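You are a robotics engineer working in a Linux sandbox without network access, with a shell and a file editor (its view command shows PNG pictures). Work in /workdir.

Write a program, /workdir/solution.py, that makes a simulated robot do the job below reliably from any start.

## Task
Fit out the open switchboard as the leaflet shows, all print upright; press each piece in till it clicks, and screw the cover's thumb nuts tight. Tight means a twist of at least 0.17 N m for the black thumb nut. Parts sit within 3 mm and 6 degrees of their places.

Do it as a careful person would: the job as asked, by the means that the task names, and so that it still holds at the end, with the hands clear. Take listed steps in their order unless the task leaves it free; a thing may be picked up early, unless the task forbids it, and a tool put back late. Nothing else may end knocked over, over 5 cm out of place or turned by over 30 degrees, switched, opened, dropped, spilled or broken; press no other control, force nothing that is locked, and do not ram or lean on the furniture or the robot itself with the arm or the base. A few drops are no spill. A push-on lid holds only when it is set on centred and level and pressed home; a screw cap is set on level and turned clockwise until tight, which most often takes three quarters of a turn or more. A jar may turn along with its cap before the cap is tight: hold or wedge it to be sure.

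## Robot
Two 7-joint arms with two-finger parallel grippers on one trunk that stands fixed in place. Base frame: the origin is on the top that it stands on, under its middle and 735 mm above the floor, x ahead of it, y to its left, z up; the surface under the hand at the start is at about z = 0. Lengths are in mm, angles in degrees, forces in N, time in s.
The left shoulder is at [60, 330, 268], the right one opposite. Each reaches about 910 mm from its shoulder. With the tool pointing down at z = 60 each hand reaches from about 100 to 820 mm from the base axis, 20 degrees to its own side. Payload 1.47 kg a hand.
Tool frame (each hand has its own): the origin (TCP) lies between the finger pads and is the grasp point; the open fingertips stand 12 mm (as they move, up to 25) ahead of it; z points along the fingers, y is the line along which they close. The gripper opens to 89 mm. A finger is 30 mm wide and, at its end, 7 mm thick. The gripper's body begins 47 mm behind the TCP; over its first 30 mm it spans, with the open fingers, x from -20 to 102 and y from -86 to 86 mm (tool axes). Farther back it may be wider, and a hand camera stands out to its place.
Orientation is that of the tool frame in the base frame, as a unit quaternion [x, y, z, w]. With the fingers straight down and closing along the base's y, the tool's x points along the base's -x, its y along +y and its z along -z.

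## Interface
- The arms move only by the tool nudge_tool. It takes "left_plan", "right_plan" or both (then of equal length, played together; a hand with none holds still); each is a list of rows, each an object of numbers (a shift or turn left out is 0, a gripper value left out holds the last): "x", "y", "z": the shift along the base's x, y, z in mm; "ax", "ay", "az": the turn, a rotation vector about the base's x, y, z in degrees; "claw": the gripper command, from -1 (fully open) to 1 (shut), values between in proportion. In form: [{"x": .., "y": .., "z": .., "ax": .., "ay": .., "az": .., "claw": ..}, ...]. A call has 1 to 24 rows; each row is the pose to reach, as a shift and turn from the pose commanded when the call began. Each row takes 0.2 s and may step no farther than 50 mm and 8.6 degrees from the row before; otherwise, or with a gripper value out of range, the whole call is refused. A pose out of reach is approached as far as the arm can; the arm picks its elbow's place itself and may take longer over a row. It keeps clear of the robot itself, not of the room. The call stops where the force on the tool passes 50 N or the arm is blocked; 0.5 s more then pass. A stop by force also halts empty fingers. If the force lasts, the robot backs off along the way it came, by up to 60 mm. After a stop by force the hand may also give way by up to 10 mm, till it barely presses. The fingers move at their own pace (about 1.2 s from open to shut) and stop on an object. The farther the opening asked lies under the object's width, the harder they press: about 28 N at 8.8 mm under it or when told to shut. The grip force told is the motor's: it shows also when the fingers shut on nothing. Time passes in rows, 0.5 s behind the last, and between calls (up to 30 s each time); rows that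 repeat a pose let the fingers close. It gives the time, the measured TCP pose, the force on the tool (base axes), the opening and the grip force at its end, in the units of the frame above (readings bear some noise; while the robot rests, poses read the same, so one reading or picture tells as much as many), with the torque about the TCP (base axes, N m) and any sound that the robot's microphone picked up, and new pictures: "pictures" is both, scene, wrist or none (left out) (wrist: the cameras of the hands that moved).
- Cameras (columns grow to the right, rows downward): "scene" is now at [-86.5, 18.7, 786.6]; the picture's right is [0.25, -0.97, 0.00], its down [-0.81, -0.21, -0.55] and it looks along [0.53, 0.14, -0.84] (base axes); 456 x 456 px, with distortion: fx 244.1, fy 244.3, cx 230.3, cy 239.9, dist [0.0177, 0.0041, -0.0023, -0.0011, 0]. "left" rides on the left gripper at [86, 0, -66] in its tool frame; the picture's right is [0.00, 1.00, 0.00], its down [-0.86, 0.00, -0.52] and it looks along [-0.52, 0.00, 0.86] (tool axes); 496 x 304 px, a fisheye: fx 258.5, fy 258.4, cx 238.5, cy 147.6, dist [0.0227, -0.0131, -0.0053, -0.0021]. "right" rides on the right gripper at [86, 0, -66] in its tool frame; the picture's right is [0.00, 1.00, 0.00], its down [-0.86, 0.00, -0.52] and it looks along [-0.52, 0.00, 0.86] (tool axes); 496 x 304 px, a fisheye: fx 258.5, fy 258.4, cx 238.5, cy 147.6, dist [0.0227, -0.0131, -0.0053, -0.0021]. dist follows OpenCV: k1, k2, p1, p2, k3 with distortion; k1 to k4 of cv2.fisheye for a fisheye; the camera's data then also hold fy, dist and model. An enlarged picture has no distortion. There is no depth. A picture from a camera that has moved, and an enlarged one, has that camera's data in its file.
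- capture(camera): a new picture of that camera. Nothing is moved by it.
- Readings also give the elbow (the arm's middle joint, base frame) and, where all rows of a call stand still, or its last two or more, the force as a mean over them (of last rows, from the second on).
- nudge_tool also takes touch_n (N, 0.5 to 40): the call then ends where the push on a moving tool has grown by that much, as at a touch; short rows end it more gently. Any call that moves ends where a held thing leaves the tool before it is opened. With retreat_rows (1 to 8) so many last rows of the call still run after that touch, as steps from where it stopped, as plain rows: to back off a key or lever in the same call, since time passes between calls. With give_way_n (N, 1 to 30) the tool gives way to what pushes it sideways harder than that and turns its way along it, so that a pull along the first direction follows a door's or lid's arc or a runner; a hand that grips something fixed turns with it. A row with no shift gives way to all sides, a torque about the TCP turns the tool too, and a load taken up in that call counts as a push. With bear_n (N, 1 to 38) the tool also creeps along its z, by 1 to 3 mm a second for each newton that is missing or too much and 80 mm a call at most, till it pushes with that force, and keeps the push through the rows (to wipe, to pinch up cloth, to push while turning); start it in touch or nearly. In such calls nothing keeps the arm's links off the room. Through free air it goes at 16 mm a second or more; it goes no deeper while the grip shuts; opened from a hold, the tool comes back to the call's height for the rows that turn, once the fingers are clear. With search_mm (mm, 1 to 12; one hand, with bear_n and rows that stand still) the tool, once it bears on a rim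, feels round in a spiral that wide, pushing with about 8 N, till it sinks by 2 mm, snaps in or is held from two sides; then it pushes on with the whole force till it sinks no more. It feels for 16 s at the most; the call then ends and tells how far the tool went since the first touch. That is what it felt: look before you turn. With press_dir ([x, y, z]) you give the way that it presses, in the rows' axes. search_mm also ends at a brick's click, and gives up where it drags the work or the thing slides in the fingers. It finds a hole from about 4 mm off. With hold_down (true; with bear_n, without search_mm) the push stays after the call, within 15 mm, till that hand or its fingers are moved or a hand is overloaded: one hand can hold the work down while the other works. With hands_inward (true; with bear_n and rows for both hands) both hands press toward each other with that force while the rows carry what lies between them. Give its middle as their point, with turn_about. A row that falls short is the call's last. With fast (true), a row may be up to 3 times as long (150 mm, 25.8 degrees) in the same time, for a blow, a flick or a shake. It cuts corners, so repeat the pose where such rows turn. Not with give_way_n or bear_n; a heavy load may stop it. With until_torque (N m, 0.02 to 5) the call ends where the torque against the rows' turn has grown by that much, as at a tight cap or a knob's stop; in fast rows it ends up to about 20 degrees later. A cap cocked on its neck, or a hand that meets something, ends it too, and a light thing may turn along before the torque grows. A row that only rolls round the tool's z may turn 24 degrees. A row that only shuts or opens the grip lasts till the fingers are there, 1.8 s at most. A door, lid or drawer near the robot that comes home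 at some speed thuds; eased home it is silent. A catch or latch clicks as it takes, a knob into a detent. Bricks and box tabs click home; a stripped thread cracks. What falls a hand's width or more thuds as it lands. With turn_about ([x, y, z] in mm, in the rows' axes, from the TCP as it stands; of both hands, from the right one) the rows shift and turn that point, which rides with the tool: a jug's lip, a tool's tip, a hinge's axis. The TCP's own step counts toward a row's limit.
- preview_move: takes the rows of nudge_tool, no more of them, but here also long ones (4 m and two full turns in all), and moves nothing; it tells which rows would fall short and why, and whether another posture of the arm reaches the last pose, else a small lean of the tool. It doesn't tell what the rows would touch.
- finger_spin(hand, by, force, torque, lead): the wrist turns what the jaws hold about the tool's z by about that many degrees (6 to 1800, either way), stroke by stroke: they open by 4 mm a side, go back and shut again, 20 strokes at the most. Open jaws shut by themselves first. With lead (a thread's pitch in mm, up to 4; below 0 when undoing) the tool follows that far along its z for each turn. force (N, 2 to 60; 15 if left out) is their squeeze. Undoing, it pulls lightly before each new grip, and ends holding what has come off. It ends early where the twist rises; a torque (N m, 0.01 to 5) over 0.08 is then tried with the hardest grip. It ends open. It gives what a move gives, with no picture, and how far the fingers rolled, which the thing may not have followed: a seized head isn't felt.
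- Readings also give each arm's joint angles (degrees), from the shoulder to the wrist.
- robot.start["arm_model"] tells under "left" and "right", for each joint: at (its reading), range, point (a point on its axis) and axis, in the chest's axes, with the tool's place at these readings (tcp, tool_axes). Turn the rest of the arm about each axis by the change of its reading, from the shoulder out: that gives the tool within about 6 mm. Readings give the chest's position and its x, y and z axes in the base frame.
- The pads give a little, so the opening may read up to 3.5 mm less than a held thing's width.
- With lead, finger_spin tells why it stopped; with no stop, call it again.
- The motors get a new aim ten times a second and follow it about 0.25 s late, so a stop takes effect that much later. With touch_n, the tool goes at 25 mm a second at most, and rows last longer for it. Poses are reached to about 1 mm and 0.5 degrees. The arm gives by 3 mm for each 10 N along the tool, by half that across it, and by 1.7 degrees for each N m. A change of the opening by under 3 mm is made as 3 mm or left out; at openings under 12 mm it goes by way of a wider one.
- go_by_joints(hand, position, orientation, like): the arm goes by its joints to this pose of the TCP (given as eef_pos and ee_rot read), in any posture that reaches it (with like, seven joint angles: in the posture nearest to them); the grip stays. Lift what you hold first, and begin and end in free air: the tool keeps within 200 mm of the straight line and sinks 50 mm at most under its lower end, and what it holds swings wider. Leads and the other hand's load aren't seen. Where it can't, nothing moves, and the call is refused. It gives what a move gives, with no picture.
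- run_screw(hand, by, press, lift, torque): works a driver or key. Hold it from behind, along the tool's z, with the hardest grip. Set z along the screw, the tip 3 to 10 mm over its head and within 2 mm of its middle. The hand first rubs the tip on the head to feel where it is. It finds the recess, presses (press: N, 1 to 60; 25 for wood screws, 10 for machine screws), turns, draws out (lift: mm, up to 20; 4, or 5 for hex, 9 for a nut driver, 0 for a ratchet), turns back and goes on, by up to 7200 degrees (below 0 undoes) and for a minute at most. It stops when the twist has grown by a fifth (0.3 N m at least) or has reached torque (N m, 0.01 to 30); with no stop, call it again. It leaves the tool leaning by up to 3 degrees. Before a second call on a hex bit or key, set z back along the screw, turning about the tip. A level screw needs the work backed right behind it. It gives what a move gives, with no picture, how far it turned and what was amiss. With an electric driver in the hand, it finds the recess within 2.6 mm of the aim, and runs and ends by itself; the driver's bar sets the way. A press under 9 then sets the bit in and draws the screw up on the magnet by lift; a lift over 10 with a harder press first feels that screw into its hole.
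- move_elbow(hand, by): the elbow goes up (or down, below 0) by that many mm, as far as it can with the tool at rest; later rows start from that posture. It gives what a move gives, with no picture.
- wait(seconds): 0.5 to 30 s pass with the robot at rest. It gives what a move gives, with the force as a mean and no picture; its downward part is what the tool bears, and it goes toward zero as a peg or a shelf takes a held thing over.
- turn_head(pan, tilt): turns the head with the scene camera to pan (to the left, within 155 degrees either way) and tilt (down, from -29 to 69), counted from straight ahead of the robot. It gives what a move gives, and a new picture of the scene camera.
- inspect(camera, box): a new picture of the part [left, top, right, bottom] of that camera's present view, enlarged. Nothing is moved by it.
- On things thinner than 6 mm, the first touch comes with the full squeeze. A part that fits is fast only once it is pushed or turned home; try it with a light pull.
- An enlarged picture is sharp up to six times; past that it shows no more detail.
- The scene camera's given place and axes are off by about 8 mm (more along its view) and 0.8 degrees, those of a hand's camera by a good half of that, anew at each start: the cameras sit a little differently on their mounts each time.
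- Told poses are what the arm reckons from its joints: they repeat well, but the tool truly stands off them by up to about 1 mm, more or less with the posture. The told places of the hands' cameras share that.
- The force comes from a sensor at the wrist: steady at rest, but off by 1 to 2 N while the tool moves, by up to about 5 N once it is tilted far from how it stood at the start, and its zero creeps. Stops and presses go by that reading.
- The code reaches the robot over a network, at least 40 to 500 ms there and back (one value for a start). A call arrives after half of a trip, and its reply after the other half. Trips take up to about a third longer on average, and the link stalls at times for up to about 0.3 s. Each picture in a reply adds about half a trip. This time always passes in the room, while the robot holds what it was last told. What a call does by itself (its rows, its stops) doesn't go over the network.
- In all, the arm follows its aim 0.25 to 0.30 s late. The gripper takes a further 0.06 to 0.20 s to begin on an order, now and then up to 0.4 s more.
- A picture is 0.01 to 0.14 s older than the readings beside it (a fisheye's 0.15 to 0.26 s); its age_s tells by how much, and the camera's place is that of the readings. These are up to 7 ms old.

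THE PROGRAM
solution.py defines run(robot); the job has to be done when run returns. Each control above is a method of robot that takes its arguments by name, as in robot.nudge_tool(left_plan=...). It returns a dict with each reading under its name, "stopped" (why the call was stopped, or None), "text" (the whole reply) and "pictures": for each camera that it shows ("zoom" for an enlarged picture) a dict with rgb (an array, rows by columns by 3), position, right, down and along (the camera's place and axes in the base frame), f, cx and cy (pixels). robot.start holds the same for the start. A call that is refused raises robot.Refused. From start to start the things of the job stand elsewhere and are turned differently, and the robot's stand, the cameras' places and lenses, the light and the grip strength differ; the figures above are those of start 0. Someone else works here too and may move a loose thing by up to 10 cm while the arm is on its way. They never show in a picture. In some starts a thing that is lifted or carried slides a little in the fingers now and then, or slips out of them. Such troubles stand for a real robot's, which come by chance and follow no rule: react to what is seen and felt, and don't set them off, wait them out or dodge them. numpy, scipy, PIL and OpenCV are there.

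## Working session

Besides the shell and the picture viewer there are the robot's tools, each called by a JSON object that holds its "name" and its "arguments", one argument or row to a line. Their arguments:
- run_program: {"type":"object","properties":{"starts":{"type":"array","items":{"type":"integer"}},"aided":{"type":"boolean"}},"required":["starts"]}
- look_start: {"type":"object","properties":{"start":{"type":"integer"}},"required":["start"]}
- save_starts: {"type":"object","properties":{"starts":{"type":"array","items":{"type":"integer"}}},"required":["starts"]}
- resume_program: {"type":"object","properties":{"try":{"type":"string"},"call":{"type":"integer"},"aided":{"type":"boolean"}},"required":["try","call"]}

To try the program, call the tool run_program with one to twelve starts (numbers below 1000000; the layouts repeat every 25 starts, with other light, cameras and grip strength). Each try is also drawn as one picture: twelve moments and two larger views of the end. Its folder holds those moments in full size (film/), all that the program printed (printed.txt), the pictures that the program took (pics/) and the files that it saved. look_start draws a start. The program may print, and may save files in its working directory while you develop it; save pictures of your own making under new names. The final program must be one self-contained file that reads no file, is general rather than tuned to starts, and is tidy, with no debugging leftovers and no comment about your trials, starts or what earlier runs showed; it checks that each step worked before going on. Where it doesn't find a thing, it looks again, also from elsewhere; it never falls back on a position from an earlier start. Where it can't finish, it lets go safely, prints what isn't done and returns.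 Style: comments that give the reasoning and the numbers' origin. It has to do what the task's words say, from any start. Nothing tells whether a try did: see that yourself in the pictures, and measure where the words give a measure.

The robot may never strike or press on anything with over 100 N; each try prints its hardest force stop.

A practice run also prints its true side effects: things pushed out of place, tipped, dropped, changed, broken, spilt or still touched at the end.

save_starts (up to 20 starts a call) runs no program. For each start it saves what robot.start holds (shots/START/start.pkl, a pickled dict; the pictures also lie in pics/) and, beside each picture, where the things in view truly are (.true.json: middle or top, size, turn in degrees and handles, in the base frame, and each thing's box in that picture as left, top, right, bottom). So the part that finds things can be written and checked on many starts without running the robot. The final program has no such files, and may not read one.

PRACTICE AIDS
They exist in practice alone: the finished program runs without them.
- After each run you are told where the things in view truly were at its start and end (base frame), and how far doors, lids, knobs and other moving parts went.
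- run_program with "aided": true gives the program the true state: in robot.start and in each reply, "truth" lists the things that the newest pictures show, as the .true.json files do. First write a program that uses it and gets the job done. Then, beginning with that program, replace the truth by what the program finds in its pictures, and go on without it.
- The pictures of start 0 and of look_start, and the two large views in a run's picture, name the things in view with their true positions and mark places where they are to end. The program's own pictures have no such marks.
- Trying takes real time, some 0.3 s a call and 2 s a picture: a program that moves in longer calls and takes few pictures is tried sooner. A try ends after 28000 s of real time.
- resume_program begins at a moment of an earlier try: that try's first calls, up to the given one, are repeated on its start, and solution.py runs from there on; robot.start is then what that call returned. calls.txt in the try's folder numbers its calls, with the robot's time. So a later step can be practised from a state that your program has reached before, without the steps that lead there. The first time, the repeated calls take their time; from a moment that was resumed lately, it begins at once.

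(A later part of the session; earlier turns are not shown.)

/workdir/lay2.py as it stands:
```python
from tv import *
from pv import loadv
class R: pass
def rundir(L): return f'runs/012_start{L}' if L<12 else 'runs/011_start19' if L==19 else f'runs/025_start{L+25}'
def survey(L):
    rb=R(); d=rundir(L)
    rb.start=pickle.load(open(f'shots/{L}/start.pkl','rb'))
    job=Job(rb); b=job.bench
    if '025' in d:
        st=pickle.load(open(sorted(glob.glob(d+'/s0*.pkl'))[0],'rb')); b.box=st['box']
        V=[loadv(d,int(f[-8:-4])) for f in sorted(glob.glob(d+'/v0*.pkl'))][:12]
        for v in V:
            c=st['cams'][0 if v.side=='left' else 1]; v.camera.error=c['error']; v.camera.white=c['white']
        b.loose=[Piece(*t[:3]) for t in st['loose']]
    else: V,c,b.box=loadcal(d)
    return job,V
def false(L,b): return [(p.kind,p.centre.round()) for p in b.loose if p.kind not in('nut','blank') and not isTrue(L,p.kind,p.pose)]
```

View /workdir/runs/043_start1920/film.png

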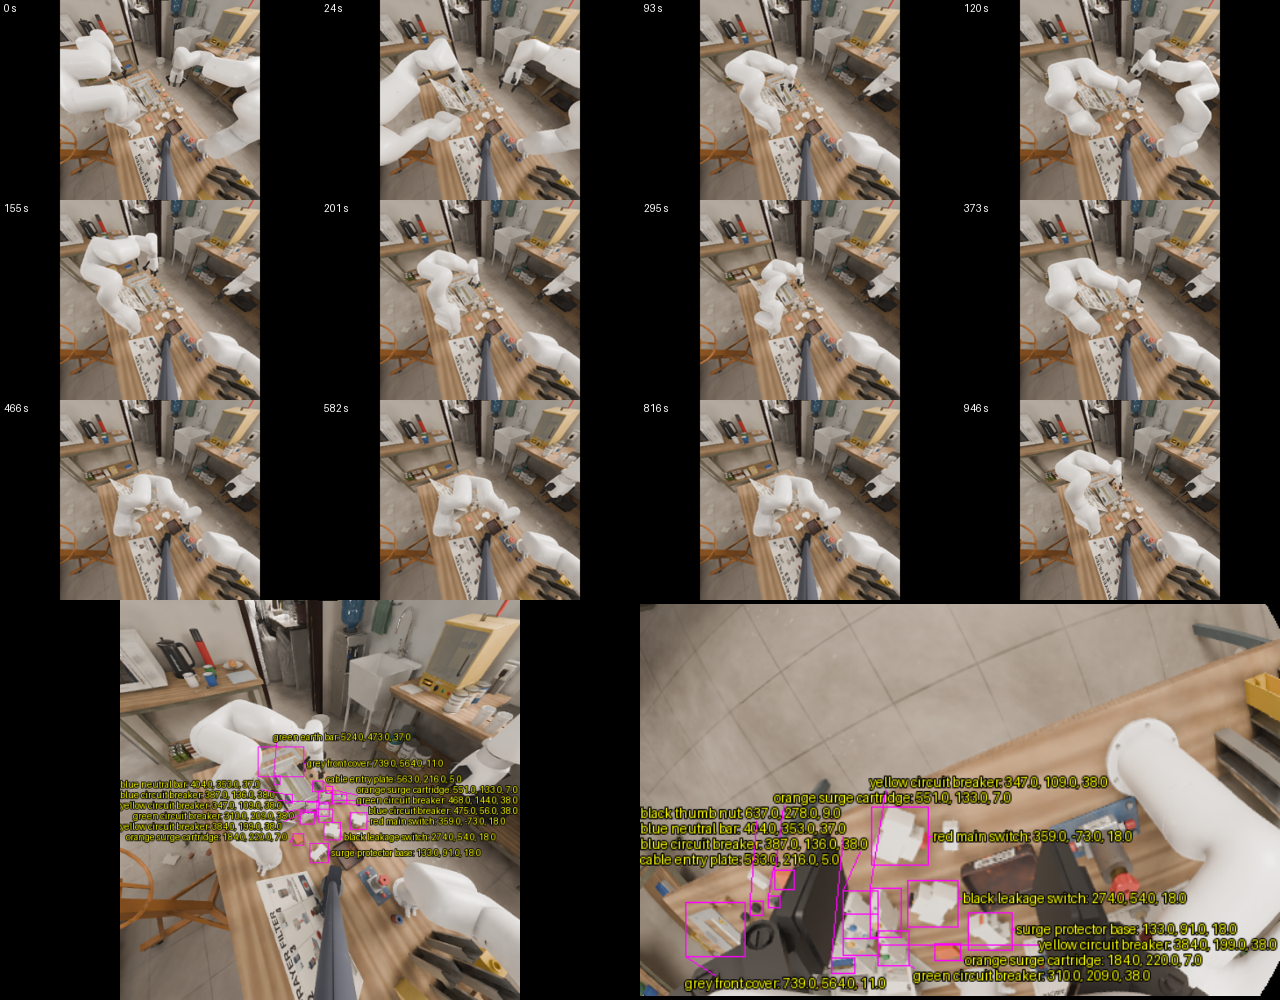

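```bash
cd /workdir; md5sum solution.py final_v1.py; ls; cat src/8_planner.py
```

```text
7236e068c305ec7c460104737963cccf  solution.py
7236e068c305ec7c460104737963cccf  final_v1.py
base.py
boxfit.pkl
build.sh
cal.pkl
cart.py
dbg.py
e1.py
e2.py
ed.py
endv.py
final_v1.py
fitbox.py
fitbox2.py
fitcover.py
fitparts.py
fitparts2.py
geo.py
gm.py
kin.py
lab.pkl
lab.py
last.py
lay.py
lay2.py
mont.py
mos.py
o1.txt
o2.txt
partfit.pkl
pics
pk.py
pm.py
pv.py
rp.py
runs
sh.sh
shots
sol.py
solution.py
src
src_bak1
src_bak2
src_bak3
src_bak4
src_bak5
src_bak6
start0
survey.py
t10.py
t11.py
t12.py
t13.py
t14.py
t15.py
t16.py
t17.py
t18.py
t19.py
t2.py
t20.py
t21.py
t22.py
t23.py
t24.py
t25.py
t26.py
t27.py
t28.py
t29.py
t3.py
t30.py
t31.py
t32.py
t33.py
t34.py
t35.py
t36.py
t37.py
t38.py
t39.py
t4.py
t40.py
t41.py
t42.py
t43.py
t44.py
t45.py
t46.py
t47.py
t48.py
t49.py
t5.py
t50.py
t51.py
t52.py
t6.py
t6b.py
t7.py
t8.py
t9.py
tab.py
tri.py
tv.py
v
x1.py
x2.py
x3.py
x4.py
x5.py
x6.py
# ---------------------------------------------------------------------------------------------
# Choosing how to get a piece into the left hand.
# ---------------------------------------------------------------------------------------------
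Grasp = collections.namedtuple("Grasp", "score arm piece hold opening")
Drag = collections.namedtuple("Drag", "arm piece tool shift")


def hover(tool):
    """The pose, back along the tool's z, where the fingertips are above everything."""
    return backed(tool, max((CARRYING + 10 - put(tool, Z * 24)[2]) / max(-tool[2, 2], .5), 70))


def raised(solid, pose):
    """The shift that lifts a thing to where it is carried."""
    return frame(Z * max(CARRYING - lowest(solid, pose), 25 * (lowest(solid, pose) < CARRYING - 10)))


def best_of(grasps):
    return max(filter(None, grasps), key=lambda grasp: grasp.score, default=None)


class Planner:
    def __init__(self, bench):
        self.bench, self.rig = bench, bench.rig
        self.failed = []  # tool poses that didn't work out

    def failures(self, tool):
        return sum(norm((tool - other)[:3, 3]) < 12 and norm(turn_between(tool, other)) < 15 for other in self.failed)

    def rate(self, arm, piece, hold, points):
        """The grasp with this hold, or None if the arm can't reach it or the hand has no room."""
        tool = approach(piece, hold)
        if lowest(gripper(round(hold.width)), tool) < .5 or clearance(tool, hold.width, points) < 1 \
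                or not arm.reaches(tool, hover(tool), raised(*piece.body) @ tool):
            return None
        # A wide opening forgives more; a narrow one fits between neighbours.
        play = [(gap / 2 - abs(hold.roll) / 15, hold.width + gap) for gap in (7, min(14, WIDEST - hold.width))]
        room, opening = max((min(clearance(tool, opening, points), side), opening) for side, opening in play)
        if room < 1 or self.failures(tool) > 2:
            return None
        # An unknown patch may be only the floor beyond the bench; that is trusted less after a miss.
        risk = (clearance(tool, opening, self.bench.strange) < 3) * (1 + len(self.failed)) + self.failures(tool)
        # Wide open, the fingers stand out past the hand's balls, and the robot may hold them back from itself.
        risk += .6 * (opening > 70 and not arm.reaches(tool, room=25))
        return Grasp(hold.merit + min(room, 5) / 5 - risk, arm, piece, hold, opening)

    def best(self, arm, piece, holds, but, suits=lambda hold: True):
        """The best grasp among the holds that suit what is to follow, or None."""
        best, points = None, self.bench.points(piece.centre, piece, *but)
        for hold in holds:
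            if best and best.score > hold.merit + .8:
                break  # the holds come best first, and room adds 1 at the most
            grasp = self.rate(arm, piece, hold, points)
            if grasp and (not best or grasp.score > best.score) and suits(hold):
                best = grasp
        return best

    def seats(self, kind, hold):
        """Whether the left arm can bring this hold to the next seat for that kind."""
        seat = self.bench.seat(kind)
        tool = seat @ inv(hold.turn) @ hold.pose
        return self.rig.left.reaches(tool, raised(SHAPES[kind], seat) @ tool)

    def route(self, kind, pose):
        """The piece's poses on its way from this one to above its seat.  A cover that has to turn
        stops half way, and to the front, so that its corners swing clear of the leaflet."""
        first, last = (raised(SHAPES[kind], end) @ end for end in (pose, self.bench.seat(kind)))
        turn = turn_between(first, last)
        if kind != "cover" or norm(turn) < 30:
            return [last]
        return [frame((last - first)[:3, 3] / 2 - 50 * last[:3, 1]) @ turned(first, first[:3, 3], turn / 2), last]

    def brings(self, piece, hold):
        """Whether the left arm can seat the piece without turning a cover the long way round."""
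        if piece.kind == "cover":
            poses = [piece.pose] + self.route("cover", piece.pose)
            postures = [self.rig.left.posture(pose @ hold.pose) for pose in poses]
            if any(angles is None for angles in postures) or abs(np.diff(postures, axis=0)).max() > 150:
                return False
        return self.seats(piece.kind, hold)

    def handover(self, piece, give, least_room):
        """The left hand's hold and the piece's pose for taking it from the right one, or None."""
        left, right = self.rig.arms
        takes = [(hands_apart(give, take), take) for take in fitting_holds(piece.kind)
                 if take.pose[:3, 2] @ give.pose[:3, 2] < .5 and self.seats(piece.kind, take)]
        for room, take in sorted(takes, key=lambda option: -min(option[0], 6) / 6 - option[1].merit):
            for pose in meetings(piece.solid, give, take) if room > least_room else ():
                if not self.failures(pose @ take.pose) and all(
                        arm.reaches(pose @ hold.pose, backed(pose @ hold.pose, 90))
                        for arm, hold in ((left, take), (right, give))):
                    return take, pose
        return None

    def to_fit(self, piece, *but):
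        """A grasp by the left hand to fit the piece with, else one by the right to hand it over."""
        left, right = self.rig.arms
        upright = [hold for hold in fitting_holds(piece.kind) if (piece.pose @ hold.pose)[2, 2] < -.7]
        if upright:
            return self.best(left, piece, upright, but, lambda hold: self.brings(piece, hold))
        return self.best(right, piece, carrying_holds(piece.kind, upmost(piece.pose)), but,
                         lambda hold: self.handover(piece, hold, 4))

    def to_carry(self, piece, *but):
        holds = carrying_holds(piece.kind, upmost(piece.pose)) if piece.kind != "cover" else []
        return best_of(self.best(arm, piece, holds, but) for arm in self.rig.arms)

    def to_drag(self, piece):
        """Shut fingertips on a piece's top can drag it to where it can be taken.  Its long way
        comes first, as it may tip over the other way."""
        bench, solid = self.bench, piece.solid
        things, points = bench.things(piece.centre, piece), bench.points(piece.centre, piece)
        skin = put(piece.pose, solid.faces[0])
        top = skin[skin[:, 2] > skin[:, 2].max() - 1].mean(0) + Z * fingertip(2)
        ways = [unit(piece.pose[:3, axis] * [side, side, 0]) for axis in np.argsort(solid.low - solid.high)
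                for side in (1, -1) if abs(piece.pose[2, axis]) < .7]
        for way in ways:
            ends = []
            for length in range(8, 60, 4):
                there = Piece(piece.kind, frame(way * length) @ piece.pose)
                moved = skin + way * length + 2 * Z
                if any(other.distance(put(inv(pose), moved)).min() < 0 for other, pose in things) \
                        or not bench.top[bench.slices.cells(there.centre)]:
                    break
                if grasp := self.to_fit(there, piece) or self.to_carry(there, piece):
                    ends.append((grasp.score, length))
            if not ends:
                continue
            shift, bearing = way * max(ends)[1], np.degrees(np.arctan2(way[1], way[0]))
            for aside, yaw, arm in itertools.product((0, -5, 5), range(0, 360, 90), self.rig.arms):
                tool = pointing_down(top + aside * np.cross(way, Z), bearing + yaw)
                if min(clearance(pose, 2, points) for pose in (tool, frame(shift) @ tool)) > 1.5 \
                        and arm.reaches(hover(tool), tool, frame(shift) @ tool):
                    return Drag(arm, piece, tool, shift)
        return None

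    def next_move(self, pieces):
        """The way to one of these pieces: a grasp to fit it with, else one to move it to a better
        place, else one to clear a neighbour away, else a drag."""
        grasp = best_of(map(self.to_fit, pieces))
        if not grasp or grasp.score < .3 or grasp.hold.roll:  # rolled pads may squirt the piece out
            grasp = best_of([grasp, *map(self.to_carry, pieces)])
        if grasp:
            return grasp
        near = sorted(((gap(*piece.body, *other.body), piece, other) for piece in pieces for other in self.bench.loose
                       if other is not piece and gap(*piece.body, *other.body) < 50), key=lambda pair: pair[0])
        movable = [(piece, grasp) for _, piece, other in near if (grasp := self.to_carry(other))]
        for piece, grasp in movable:
            if self.to_fit(piece, grasp.piece) or self.to_carry(piece, grasp.piece):
                return grasp
        for move in itertools.chain(map(self.to_drag, pieces), (grasp for _, grasp in movable)):
            if move:
                return move
        self.rig.doubts.append(pieces[0].centre)
        raise Trouble(f"there is no room to take the {pieces[0].kind}")

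    def free_place(self, arm):
        """A pose on the open top where the arm can set its piece down, if possible one from
        where the piece can go on to its seat."""
        bench, slices, piece, hold = self.bench, self.bench.slices, arm.piece, arm.hold
        if piece.kind == "cover":
            return piece.pose  # no other place is as sure to be large enough
        free = bench.top & (slices.tops(bench.known) == 0)
        room = cv2.distanceTransform(np.uint8(free), cv2.DIST_L2, 5) * slices.CELL
        rows, columns = 6 * np.array(np.nonzero(room[::6, ::6] > 28))
        spots = np.c_[slices.corner + slices.CELL * np.c_[columns, rows], np.zeros(len(rows))]
        # Both arms reach the ground straight ahead of the robot best.  Where the piece came
        # from it was in the way, or in a bad place.
        merit = np.minimum(room[rows, columns], 70) - norm(spots - (370, 80, 0), axis=1) / 5
        for place in [piece.centre] + [tool[:3, 3] for tool in self.failed]:
            merit -= np.maximum(100 - norm((spots - place)[:, :2], axis=1), 0)
        rest, fallbacks = steadiest(piece, hold), []
        for rank in range(min(len(spots), 60)):
            if rank > 20 and fallbacks:
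                break
            spot = spots[merit.argmax()]
            merit -= np.maximum(150 - 4 * norm(spots - spot, axis=1), 0)  # the next try is elsewhere
            points = bench.points(spot)
            for yaw in range(0, 360, 45):
                there = Piece(piece.kind, frame(spot, Z * yaw) @ rest)
                if room[slices.cells(put(there.pose, piece.solid.skin))].min() > 15 \
                        and (down := self.rate(arm, there, hold, points)):
                    again = down.score > hold.merit + .5 and self.to_fit(there)
                    if again and again.score > .6:
                        return there.pose
                    fallbacks.append(down._replace(score=down.score - rank / 50))
        if not fallbacks:
            raise Trouble(f"there is no place to set the {piece.kind} down")
        return best_of(fallbacks).piece.pose


def steadiest(piece, hold):
    """The resting pose that is low and leaves the hand upright; never one on a lever.  Where the
    fingertips would touch first, it is raised by that much."""
    ups = [*AXES, -X, -Y] + [-Z] * (not has_lever(piece.kind))
    rest = min((standing(piece.solid, up) for up in ups),
               key=lambda rest: (rest @ hold.pose)[2, 2] + put(rest, piece.solid.centre)[2] / 100)
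    return frame(Z * max(1 - lowest(gripper(round(hold.width)), rest @ hold.pose), 0)) @ rest
```

```bash
cd /workdir; cat src/9_job.py
```

```text
# ---------------------------------------------------------------------------------------------
# The work.
# ---------------------------------------------------------------------------------------------
# How loose a piece's pose is in the tool frame: the pads centre it and square it to their faces.
STEADY, SLID = (2, 1.5, 2, 1, 1.5, 1), (4, 1.5, 4, 1, 5, 1)
BOX_LOOSE = 1.5, 1.5, .4, .05, .05, .2  # how the box seems to shift with the arm's posture
# Twists in N m.  The first is half as much again as the task asks for.  The reading chatters by
# 0.07 while the wrist rolls, so a stop may come early; a short stroke to the second makes up for it.
TIGHT, NIP = .26, .38
MOVES = 40  # for one piece; a plain one takes three
# How high above its seat a piece is lined up, just clear of what guides it in; and how far to
# the free side it comes down till then, past its neighbour.
ENTRY = {"bar": (10, 0), "plate": (39, 0), "switch": (10, 3), "base": (10, 3), "breaker": (10, 3),
         "cartridge": (38, 0), "cover": (23, 0), "nut": (14, 0), "blank": (14, 1)}


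class Job:
    def __init__(self, robot):
        self.rig = Rig(robot)
        self.bench = Bench(self.rig)
        self.planner = Planner(self.bench)
        self.surveys = 0  # for the piece in turn
        self.tries = 0  # since the fingers last closed on a piece
        self.stumbled = False  # whether the last try to set a piece down ended too high

    def work(self):
        """Fits the pieces in the leaflet's order, and stops at one that can't be fitted."""
        for step in STEPS:
            self.planner.failed.clear()
            self.surveys = 0
            for _ in range(MOVES):
                if step in self.bench.fitted or self.surveys > 3:
                    break
                try:
                    self.advance(step)
                except Trouble as trouble:
                    print(f"At the {step[0]}: {trouble}.")
            if step not in self.bench.fitted:
                return

    def advance(self, step):
        """One move towards fitting a piece; which one depends only on how things stand now."""
        bench, planner, (left, right) = self.bench, self.planner, self.rig.arms
        for arm in self.rig.arms:
            self.withdraw(arm)
        bench.sort_out()
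        pieces = [piece for piece in bench.loose if piece.kind == step[0]]
        leaning = (piece for piece in bench.loose if abs(piece.pose[2, :3]).max() < .98)
        self.tries += 1
        if self.tries <= 3 and left.piece and left.hold.turn is not None:
            self.insert(step)
        elif self.tries <= 3 and right.piece and right.piece.kind == step[0] \
                and (meeting := planner.handover(right.piece, right.hold, 1)):
            self.hand_over(*meeting)
        elif left.piece or right.piece:
            self.put_down(left if left.piece else right)
        elif self.rig.doubts:
            bench.look_around(self.rig.doubts.pop())
        elif not pieces and (grasp := best_of(map(planner.to_carry, leaning))):  # it may lie underneath
            place = grasp.piece.centre
            self.pick(grasp)
            self.rig.doubts.append(place)
        elif not pieces:
            self.surveys += 1
            bench.survey(self.surveys - 1)
        else:
            strays = list(bench.in_the_way(step[0]))
            move = best_of(planner.to_carry(piece) for piece in strays if piece not in pieces) \
                or planner.next_move([piece for piece in strays if piece in pieces] or pieces)
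            if move.piece in pieces and move.piece.lead < SURE and not move.piece.examined:
                bench.make_sure(move.piece)
            elif isinstance(move, Drag):
                self.drag(*move)
            else:
                self.pick(move)

    def withdraw(self, arm):
        """Out from among things: a full hand goes straight up, an empty one back along its fingers."""
        if not arm.reaching:
            return
        arm.reaching = False
        if not arm.piece and arm.reading("grasp_force") > 5:
            arm.stand(opening=arm.reading("opening") + 9)
        top = raised(*arm.load) @ arm.pose if arm.piece else hover(arm.pose)
        arm.glide(top, pace=25 if arm.piece else 40)
        hand = arm.balls(arm.angles)[-len(HAND_BALLS):]
        if (top - arm.pose)[2, 3] > 5 or apart(hand, np.vstack([arm.column, arm.other.column])) < 20:
            # The robot holds a hand back from its shoulders, so the way goes on towards open ground.
            arm.glide(frame(unit((MIDDLE - top[:3, 3]) * [1, 1, 0]) * 25) @ top, touch_n=TOUCH)
        if arm.piece and lowest(*arm.load) < CARRYING - 15:
            arm.reaching = True
            raise Trouble(f"the {arm.piece.kind} can't be lifted")

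    def sight(self, arm, view, widely=True):
        """Measures how the piece sits in the fingers.  It may have slid down or swung round the
        line between the pads, so fits are begun from such poses too.  One view tells depth
        poorly, so they count only where they are clearly better."""
        (solid, expected), tool = arm.load, arm.pose
        pads = put(tool, Z * (fingertip(arm.hold.width) - 8))
        fits = [fit([view], solid, expected, loose=STEADY, axes=tool, reaches=(3, 2, 1.5))]
        for swing, slide in itertools.product((0, -12, 12, -24, 24), (0, 8)) if widely else ():
            start = frame(-Z * slide) @ turned(expected, pads, tool[:3, 1] * swing)
            fits.append(fit([view], solid, start, loose=SLID, axes=tool))
        merits = [edges + colour_share([view], solid, pose, []) / 2 - .1 * (k > 0)
                  for k, (pose, edges) in enumerate(fits)]
        pose, edges = fits[np.argmax(merits)]
        if edges < .4:
            return
        arm.hold = arm.hold._replace(pose=inv(pose) @ tool)
        # From so near, a lever or window that was hidden on the bench shows plainly.
        seen, _ = identify([view], arm.piece.kind, pose, [])
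        if seen.lead > .75 * SURE and (seen.kind != arm.piece.kind or norm(turn_between(seen.pose, pose)) > 90):
            arm.piece = Piece(seen.kind, arm.piece.pose @ inv(pose) @ seen.pose, seen.lead)
            arm.hold = arm.hold._replace(pose=inv(seen.pose) @ tool, turn=None)
            raise Trouble(f"the {seen.kind} in the fingers was taken for something else")

    def reach_in(self, arm, *goals):
        """A free hand ends within 2 mm of its aim; one that doesn't has landed on something."""
        self.rig.doubts.append(goals[-1][:3, 3])
        arm.move(*goals, within=2.7)

    def grip(self, arm, piece, hold):
        arrived = arm.pose
        arm.stand(opening=0)
        if not max(hold.width - 4, 1) < arm.reading("opening") < hold.width + 2:
            raise Trouble(f"the fingers stopped at {arm.reading('opening')} mm on the {piece.kind}")
        self.rig.doubts.pop()
        if hold.turn is not None:  # from here on the piece is counted the way round it is fitted
            piece.pose = piece.pose @ hold.turn
            hold = hold._replace(pose=inv(hold.turn) @ hold.pose, turn=np.eye(4))
        # The hand stops up to a millimetre off its aim, and the pads centre the piece only in y.
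        miss = put(inv(approach(piece, hold)), arrived[:3, 3]) * [1, 0, 1]
        hold = hold._replace(pose=hold.pose @ frame(miss), roll=0)
        arm.piece, arm.hold, arm.taken, self.tries = piece, hold, hold.pose, 0

    def let_go(self, arm):
        arm.piece, arm.reaching = None, True
        arm.stand(opening=arm.hold.width + 9)
        self.withdraw(arm)

    def pick(self, grasp):
        """Takes the piece, unless a look from above shows that things have changed."""
        _, arm, piece, hold, opening = grasp
        planned = approach(piece, hold)
        self.planner.failed.append(planned)
        arm.travel(hover(planned))
        arm.stand(opening=opening)
        self.bench.check([arm.look(piece.centre)], piece)
        tool = approach(piece, hold)
        if self.rig.doubts or norm(tool[:3, 3] - planned[:3, 3]) > 6 or norm(turn_between(tool, planned)) > 8:
            return
        self.bench.loose.remove(piece)  # if the fingers miss, it is sought afresh
        self.bench.searched.clear()
        self.reach_in(arm, hover(tool), tool)
        self.grip(arm, piece, hold)
        self.planner.failed.pop()

    def drag(self, arm, piece, tool, shift):
        """The pads hold better than the top does, so a light push takes the piece along.  It may
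        lag or turn, so it is then sought afresh."""
        arm.travel(hover(tool))
        arm.stand(opening=2)
        self.bench.check([arm.look(piece.centre)], piece)
        if self.rig.doubts:
            return
        arm.reaching = True
        self.bench.loose.remove(piece)
        self.rig.doubts.append(piece.centre + shift / 2)
        arm.glide(frame(-Z * 3) @ tool, touch_n=3)
        if abs(arm.pose - tool)[2, 3] > 5:
            raise Trouble(f"the fingers have missed the top of the {piece.kind}")
        arm.glide(frame(shift) @ arm.pose, pace=3, bear_n=4)

    def hand_over(self, take, pose):
        left, right = self.rig.arms
        piece = right.piece
        self.planner.failed.append(pose @ take.pose)
        right.travel(pose @ right.hold.pose)
        left.travel(backed(pose @ take.pose, 90), meeting=True)
        left.stand(opening=take.width + 12)
        self.sight(right, left.look(put(pose, piece.solid.centre), 70))
        piece.pose = right.load[1]
        # The left hand takes a shorter bite if the right one has come nearer.
        take = take._replace(pose=backed(take.pose, np.clip(3 - hands_apart(right.hold, take), 0, 4)))
        tool = piece.pose @ take.pose
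        if hands_apart(right.hold, take) < 1 or norm(turn_between(tool, left.pose)) > 15:
            raise Trouble(f"the {piece.kind} has slid in the fingers")
        self.reach_in(left, backed(tool, 60), tool)
        self.grip(left, piece, take)
        self.planner.failed.pop()
        left.reaching = False
        self.let_go(right)

    def put_down(self, arm):
        """Lowers the piece on a free spot till it touches.  An early touch means that it has slid
        or that something is in the way; twice running, it is the former."""
        piece = arm.piece
        self.sight(arm, arm.look(arm.pose[:3, 3], 130))
        pose = self.planner.free_place(arm)
        tool = pose @ arm.hold.pose
        self.planner.failed.append(tool)
        arm.travel(raised(piece.solid, pose) @ tool)
        arm.reaching = True
        arm.glide(frame(-Z * 3) @ tool, touch_n=4)
        early = (arm.pose - tool)[2, 3]
        if early > 8:
            self.rig.doubts.append(tool[:3, 3])
            self.stumbled = not self.stumbled
            if self.stumbled:
                raise Trouble(f"the {piece.kind} touches {early:.0f} mm above the top")
        self.stumbled = False
        self.planner.failed.pop()
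        piece.pose = frame((arm.pose - tool)[:3, 3] * [1, 1, 0]) @ pose
        self.bench.loose.append(piece)
        self.let_go(arm)

    def aim(self, seat, box, widely):
        """The tool pose that seats the piece, and the box's pose, from a view that shows both: so
        the errors of arm and camera largely cancel."""
        arm, bench = self.rig.left, self.bench
        view = arm.look(put(seat, Z * 40), 130)
        self.sight(arm, view, widely)
        self.check_hold()
        box, _ = fit([view], board(*bench.fitted), box, [arm.load], BOX_LOOSE, reaches=(2.5, 1.5))
        return box @ inv(bench.box) @ seat @ arm.hold.pose, box

    def check_hold(self):
        """A little sliding is made up for; after more, the piece is set down and taken afresh."""
        arm = self.rig.left
        slid = inv(arm.taken) @ arm.hold.pose
        if norm(put(slid, Z * 20) - Z * 20) > 6 or norm(turn_between(np.eye(4), slid)) > 9:
            arm.hold = arm.hold._replace(turn=None)
            raise Trouble(f"the {arm.piece.kind} sits badly in the fingers")

    def insert(self, step):
        arm, bench, kind = self.rig.left, self.bench, step[0]
        piece, seat = arm.piece, bench.seat(kind)
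        if kind == "cover":
            self.sight(arm, arm.look(arm.load[1][:3, 3], 150))
        self.check_hold()
        for pose in self.planner.route(kind, arm.load[1]):
            arm.travel(pose @ arm.hold.pose)
        tool, box = self.aim(seat, bench.box, widely=True)
        height, side = ENTRY[kind.split()[-1]]
        above, entry, aside = raised(piece.solid, seat), frame(Z * height), frame(seat[:3, 0] * side)
        # Short moves end up to 1.5 mm off and long ones 0.5, so the last look is from a little higher.
        arm.move(above @ aside @ tool, frame(Z * 12) @ entry @ aside @ tool)
        tool, box = self.aim(seat, box, widely=False)
        clicks = self.rig.clicks
        arm.glide(frame(Z * 6) @ entry @ aside @ tool, entry @ tool, frame(-Z * 2) @ tool, touch_n=5)
        proven = self.screw(tool) if kind == "nut" else self.press(tool, clicks)
        self.let_go(arm)
        if not proven and not self.is_home(kind, box):
            self.rig.doubts.append(seat[:3, 3])
            raise Trouble(f"the {kind} isn't seen in its seat")
        bench.fitted.append(step)

    def press(self, tool, clicks):
        """Feels the piece into its seat, presses harder by steps till it clicks, and tells if it
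        did.  The hand gives way sideways, or the seat's guides would load it with some 15 N."""
        arm = self.rig.left
        kind = arm.piece.kind
        guided = 17 if kind == "cartridge" else 4  # its pocket grips it for 20 mm, with some 8 N
        for width in (2, 4):
            if self.rig.clicks == clicks and guided < (arm.pose - tool)[2, 3] < ENTRY[kind.split()[-1]][0] + 2:
                arm.stand(12, bear_n=8, search_mm=width)
        if self.rig.clicks == clicks and (arm.pose - tool)[2, 3] > guided:
            raise Trouble(f"the {kind} has met something on its way in")
        latches = kind not in ("cover", "entry plate")
        for force in (10, 20, 30, 36) if latches else (10,):
            if self.rig.clicks == clicks:
                arm.stand(8, bear_n=force, give_way_n=2)
        arm.stand(8, bear_n=1, give_way_n=1)
        if latches and self.rig.clicks == clicks:
            # The click may have gone unheard.  If not, a pull stronger than any friction brings
            # the piece out, and it may be the wrong way round: it is set down and looked at again.
            here = arm.pose
            if not arm.glide(frame(Z * 10) @ here, touch_n=15, pace=2)["stopped"]:
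                arm.hold, arm.piece.lead, arm.piece.examined = arm.hold._replace(turn=None), 0, False
                raise Trouble(f"the {kind} didn't click")
            arm.glide(here, touch_n=5)
        return self.rig.clicks > clicks

    def screw(self, tool):
        """Turns the nut till it is tight, and tells if that took the six turns of its whole way
        down the M6 stud.  A call makes two and a half."""
        arm, rolled = self.rig.left, 0
        if (arm.pose - tool)[2, 3] > 9:  # on the stud's tip it is 10.4 above its seat, and drops on by 4
            arm.stand(12, bear_n=5, search_mm=3)
        if not 3 < (arm.pose - tool)[2, 3] < 9:
            raise Trouble("the nut has missed its stud")
        arm.stand(5, bear_n=3, give_way_n=2)
        arm.piece = None
        # The fingers follow the nut only a little: with their tips under 65 mm they would meet
        # the main switch's corner as they open.
        upper = frame(Z * (67.5 + fingertip(25) - tool[2, 3])) @ tool
        for _ in range(8):
            reply = self.rig.call("finger_spin", hand="left", by=1080, force=20, torque=TIGHT, lead=.25)
            rolled += reply["fingers rolled"]
            whole_way = rolled > 5.5 * 360
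            if abs(arm.reading("opening") - 36) > 4:
                arm.stand(opening=36)
            if norm((arm.pose - upper)[:3, 3]) > 1.5:
                arm.glide(frame((upper - arm.pose)[:3, 3]) @ arm.pose, touch_n=TOUCH)
            if "twist" in (reply["stopped"] or "") and (whole_way or reply["fingers rolled"] < 20):
                self.rig.call("finger_spin", hand="left", by=45, force=20, torque=NIP, lead=.25)
                return whole_way
        self.rig.doubts.append(tool[:3, 3])
        raise Trouble("the nut doesn't get tight")

    def is_home(self, kind, box):
        """Whether a picture shows the piece in its seat.  Its guides fix it sideways, so one view
        tells its height."""
        solid, seat, others = SHAPES[kind], inv(self.bench.box) @ self.bench.seat(kind), board(*self.bench.fitted)
        view = self.rig.left.look(put(box @ seat, solid.centre), 130)
        box, _ = fit([view], others, box, [(solid, box @ seat)], BOX_LOOSE, reaches=(2.5, 1.5))
        pose, edges = fit([view], solid, box @ seat, [(others, box)], (.4, .4, 3, .5, .5, .5))
        return edges > .5 and (pose - box @ seat)[2, 3] < 3

    def finish(self):
        """Sets down whatever is still held, if need be right where it is, and takes the hands clear."""
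        for last_resort, arm in itertools.product((False, False, True), self.rig.arms):
            try:
                if arm.piece and last_resort:
                    arm.glide(frame(-Z * lowest(*arm.load)) @ arm.pose, touch_n=4)
                    self.let_go(arm)
                self.withdraw(arm)
                if arm.piece:
                    self.put_down(arm)
            except Trouble as trouble:
                print(f"While clearing up: {trouble}.")


def run(robot):
    job = Job(robot)
    job.work()
    job.finish()
    left = [kind for kind, at in STEPS if (kind, at) not in job.bench.fitted]
    if left:
        print(f"Not fitted: {', '.join(left)}.")
    else:
        print(f"The switchboard is complete; {job.rig.clicks} pieces were heard to click.")
```

```bash
cd /workdir; cat cart.py; cat pm.py; cat t14.py; ls runs/043_start1920 | head; cat runs/043_start1920/printed.txt; sed -n 150,240p runs/043_start1920/calls.txt | cut -c1-200
```

```text
import sys,glob,cv2,json,numpy as np
# the latest enlarged picture that shows the seated cartridges well
ims=[]
for d in sys.argv[1:]:
    best=None
    P=sorted(glob.glob(d+'/pics/*_zoom.json'),key=lambda f:int(f.split('/')[-1].split('_')[0]))
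    for f in P[len(P)*6//10:]:
        c=json.load(open(f)); pos=np.array(c['position']); R=np.array([c['right'],c['down'],c['along']])
        q=R@(np.array([483,342,77.])-pos); u=q[:2]/q[2]*c['f']+[c['cx'],c['cy']]
        im=cv2.imread(f[:-4]+'png'); h=int(45*c['f']/q[2])
        if q[2]>0 and (u>h*.7).all() and (u<np.array(im.shape[1::-1])*[1,.6]-h*.5).all() and (best is None or q[2]<best[0]+15): best=q[2],im,u,h,f
    _,im,u,h,f=best
    crop=cv2.resize(cv2.getRectSubPix(im,(2*h,2*h),tuple(map(float,u))),(330,330)); cv2.putText(crop,d[-9:]+' '+f.split('/')[-1][:3],(5,20),0,.6,(0,0,255),2); ims.append(crop)
cv2.imwrite('v/last.png',np.hstack(ims))
import sys,glob,cv2,numpy as np
d=sys.argv[1]; a,b=map(int,sys.argv[2:4])
P=sorted(glob.glob(d+'/pics/*_zoom.png'),key=lambda f:int(f.split('/')[-1].split('_')[0]))
C=[int(l.split()[0]) for l in open(d+'/calls.txt') if 'inspect' in l]; print(len(P),len(C))
ims=[]
for c,f in zip(C,P):
    if a<=c<=b:
        im=cv2.resize(cv2.imread(f),(440,440),interpolation=cv2.INTER_AREA); cv2.putText(im,f'call {c} pic {f.split("/")[-1][:3]}',(5,20),0,.7,(0,0,255),2); ims.append(im)
while len(ims)%4: ims.append(ims[0]*0)
cv2.imwrite('v/last.png',np.vstack([np.hstack(ims[i:i+4]) for i in range(0,len(ims),4)]))
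from lay2 import *
for s in map(int,sys.argv[1:]):
    job,V=survey(s); b=job.bench; pl=job.planner
    b.loose=[Piece(k,p) for k,p in pickle.load(open(f'v/found{s}.pkl','rb'))]
    b.map_out(V);out=[f'rack {[p[:2,3].round() for _,p in b.rack]}'];T=time.time()
    for step in STEPS:
      kind=step[0]
      for _ in range(5):
        t=time.time()
        ps=[p for p in b.loose if p.kind==kind]
        try:
            st=list(b.in_the_way(kind))
            if st: out.append(f'STRAY {[q.kind for q in st]} for {kind}')
            g=best_of(pl.to_carry(q) for q in st if q not in ps) or pl.next_move([q for q in st if q in ps] or ps);p=g.piece
            if isinstance(g,Drag): out.append(f'DRAG {p.kind} {g.shift} {time.time()-t:.0f}s');p.pose=frame(g.shift)@p.pose;continue
            b.loose.remove(p)
            if p in ps and (g.hold.turn is not None or g.arm.side=='right' and pl.handover(p,g.hold,1)):
                if g.score<.9 or time.time()-t>3: out.append(f'{kind} {g.arm.side[0]} s{g.score:.1f} {time.time()-t:.0f}s')
                break
            g.arm.piece,g.arm.hold=p,g.hold
            try: f=pl.free_place(g.arm)
            finally: g.arm.piece=None
            out.append(f'MOVE {p.kind}{"" if p in ps else " for "+kind} {g.arm.side[0]} s{g.score:.1f} {p.centre[:2].round()}->{f[:2,3].round()} {time.time()-t:.0f}s')
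            p.pose=f;b.loose.append(p)
        except Trouble as e:
            out.append(f'TROUBLE {e} {ps[0].centre.round()}')
            if ps[0] in b.loose: b.loose.remove(ps[0])
            break
      b.fitted.append(step)
    print('==',s,f'{time.time()-T:.0f}s','; '.join(out),flush=True)
calls.txt
film
film.png
pics
printed.txt
solution.py
At the blue bar: the left hand stopped short: stopped in row 4 (left hand): the force on the tool changed by as much as was asked; the commanded pose now lies on the row's line, as far along as the tool got.
Not fitted: entry plate, main switch, leakage switch, surge base, cartridge, cartridge, green breaker, green breaker, blue breaker, yellow breaker, blue breaker, yellow breaker, cover, nut, nut, blank, blank.
150 345.7 s nudge_tool
151 346.9 s nudge_tool
152 349.4 s go_by_joints
153 351.9 s go_by_joints
154 353.9 s go_by_joints
155 354.2 s inspect
156 357.4 s nudge_tool
157 357.7 s inspect
158 359.8 s nudge_tool
159 362.1 s nudge_tool
160 364.5 s nudge_tool
161 366.9 s nudge_tool
162 368.2 s nudge_tool
163 369.4 s nudge_tool
164 372.6 s go_by_joints
165 374.1 s nudge_tool
166 374.4 s inspect
167 378.3 s go_by_joints
168 378.6 s inspect
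169 380.6 s go_by_joints
170 380.9 s inspect
171 386.9 s go_by_joints
172 387.1 s inspect
173 389.6 s go_by_joints
174 389.9 s inspect
175 392.3 s go_by_joints
176 392.5 s inspect
177 410.0 s go_by_joints
178 411.4 s nudge_tool
179 411.7 s inspect
180 415.6 s nudge_tool
181 416.9 s nudge_tool
182 418.7 s nudge_tool
183 418.9 s inspect
184 420.7 s go_by_joints
185 425.9 s nudge_tool
186 427.3 s nudge_tool
187 428.4 s nudge_tool
188 437.2 s go_by_joints
189 438.6 s nudge_tool
190 438.8 s inspect
191 444.1 s nudge_tool
192 445.7 s nudge_tool
193 447.5 s nudge_tool
194 447.8 s inspect
195 460.4 s go_by_joints
196 465.6 s nudge_tool
197 466.7 s nudge_tool
198 468.2 s nudge_tool
199 475.1 s go_by_joints
200 476.9 s nudge_tool
201 477.1 s inspect
202 482.9 s nudge_tool
203 485.0 s nudge_tool
204 486.8 s nudge_tool
205 487.0 s inspect
206 491.2 s go_by_joints
207 496.0 s nudge_tool
208 497.8 s nudge_tool
209 499.3 s nudge_tool
210 502.0 s go_by_joints
211 503.0 s nudge_tool
212 503.2 s inspect
213 509.0 s nudge_tool
214 510.6 s nudge_tool
215 512.3 s nudge_tool
216 512.6 s inspect
217 520.0 s go_by_joints
218 525.1 s nudge_tool
219 527.1 s nudge_tool
220 528.5 s nudge_tool
221 530.0 s go_by_joints
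222 531.0 s nudge_tool
223 531.2 s inspect
224 537.0 s nudge_tool
225 539.1 s nudge_tool
226 540.6 s nudge_tool
227 540.9 s inspect
228 547.2 s go_by_joints
229 552.4 s nudge_tool
230 554.6 s nudge_tool
231 556.1 s nudge_tool
232 558.7 s go_by_joints
233 559.6 s nudge_tool
234 559.9 s inspect
235 565.7 s nudge_tool
236 567.8 s nudge_tool
237 569.4 s nudge_tool
238 569.6 s inspect
239 575.9 s go_by_joints
240 581.0 s nudge_tool
```

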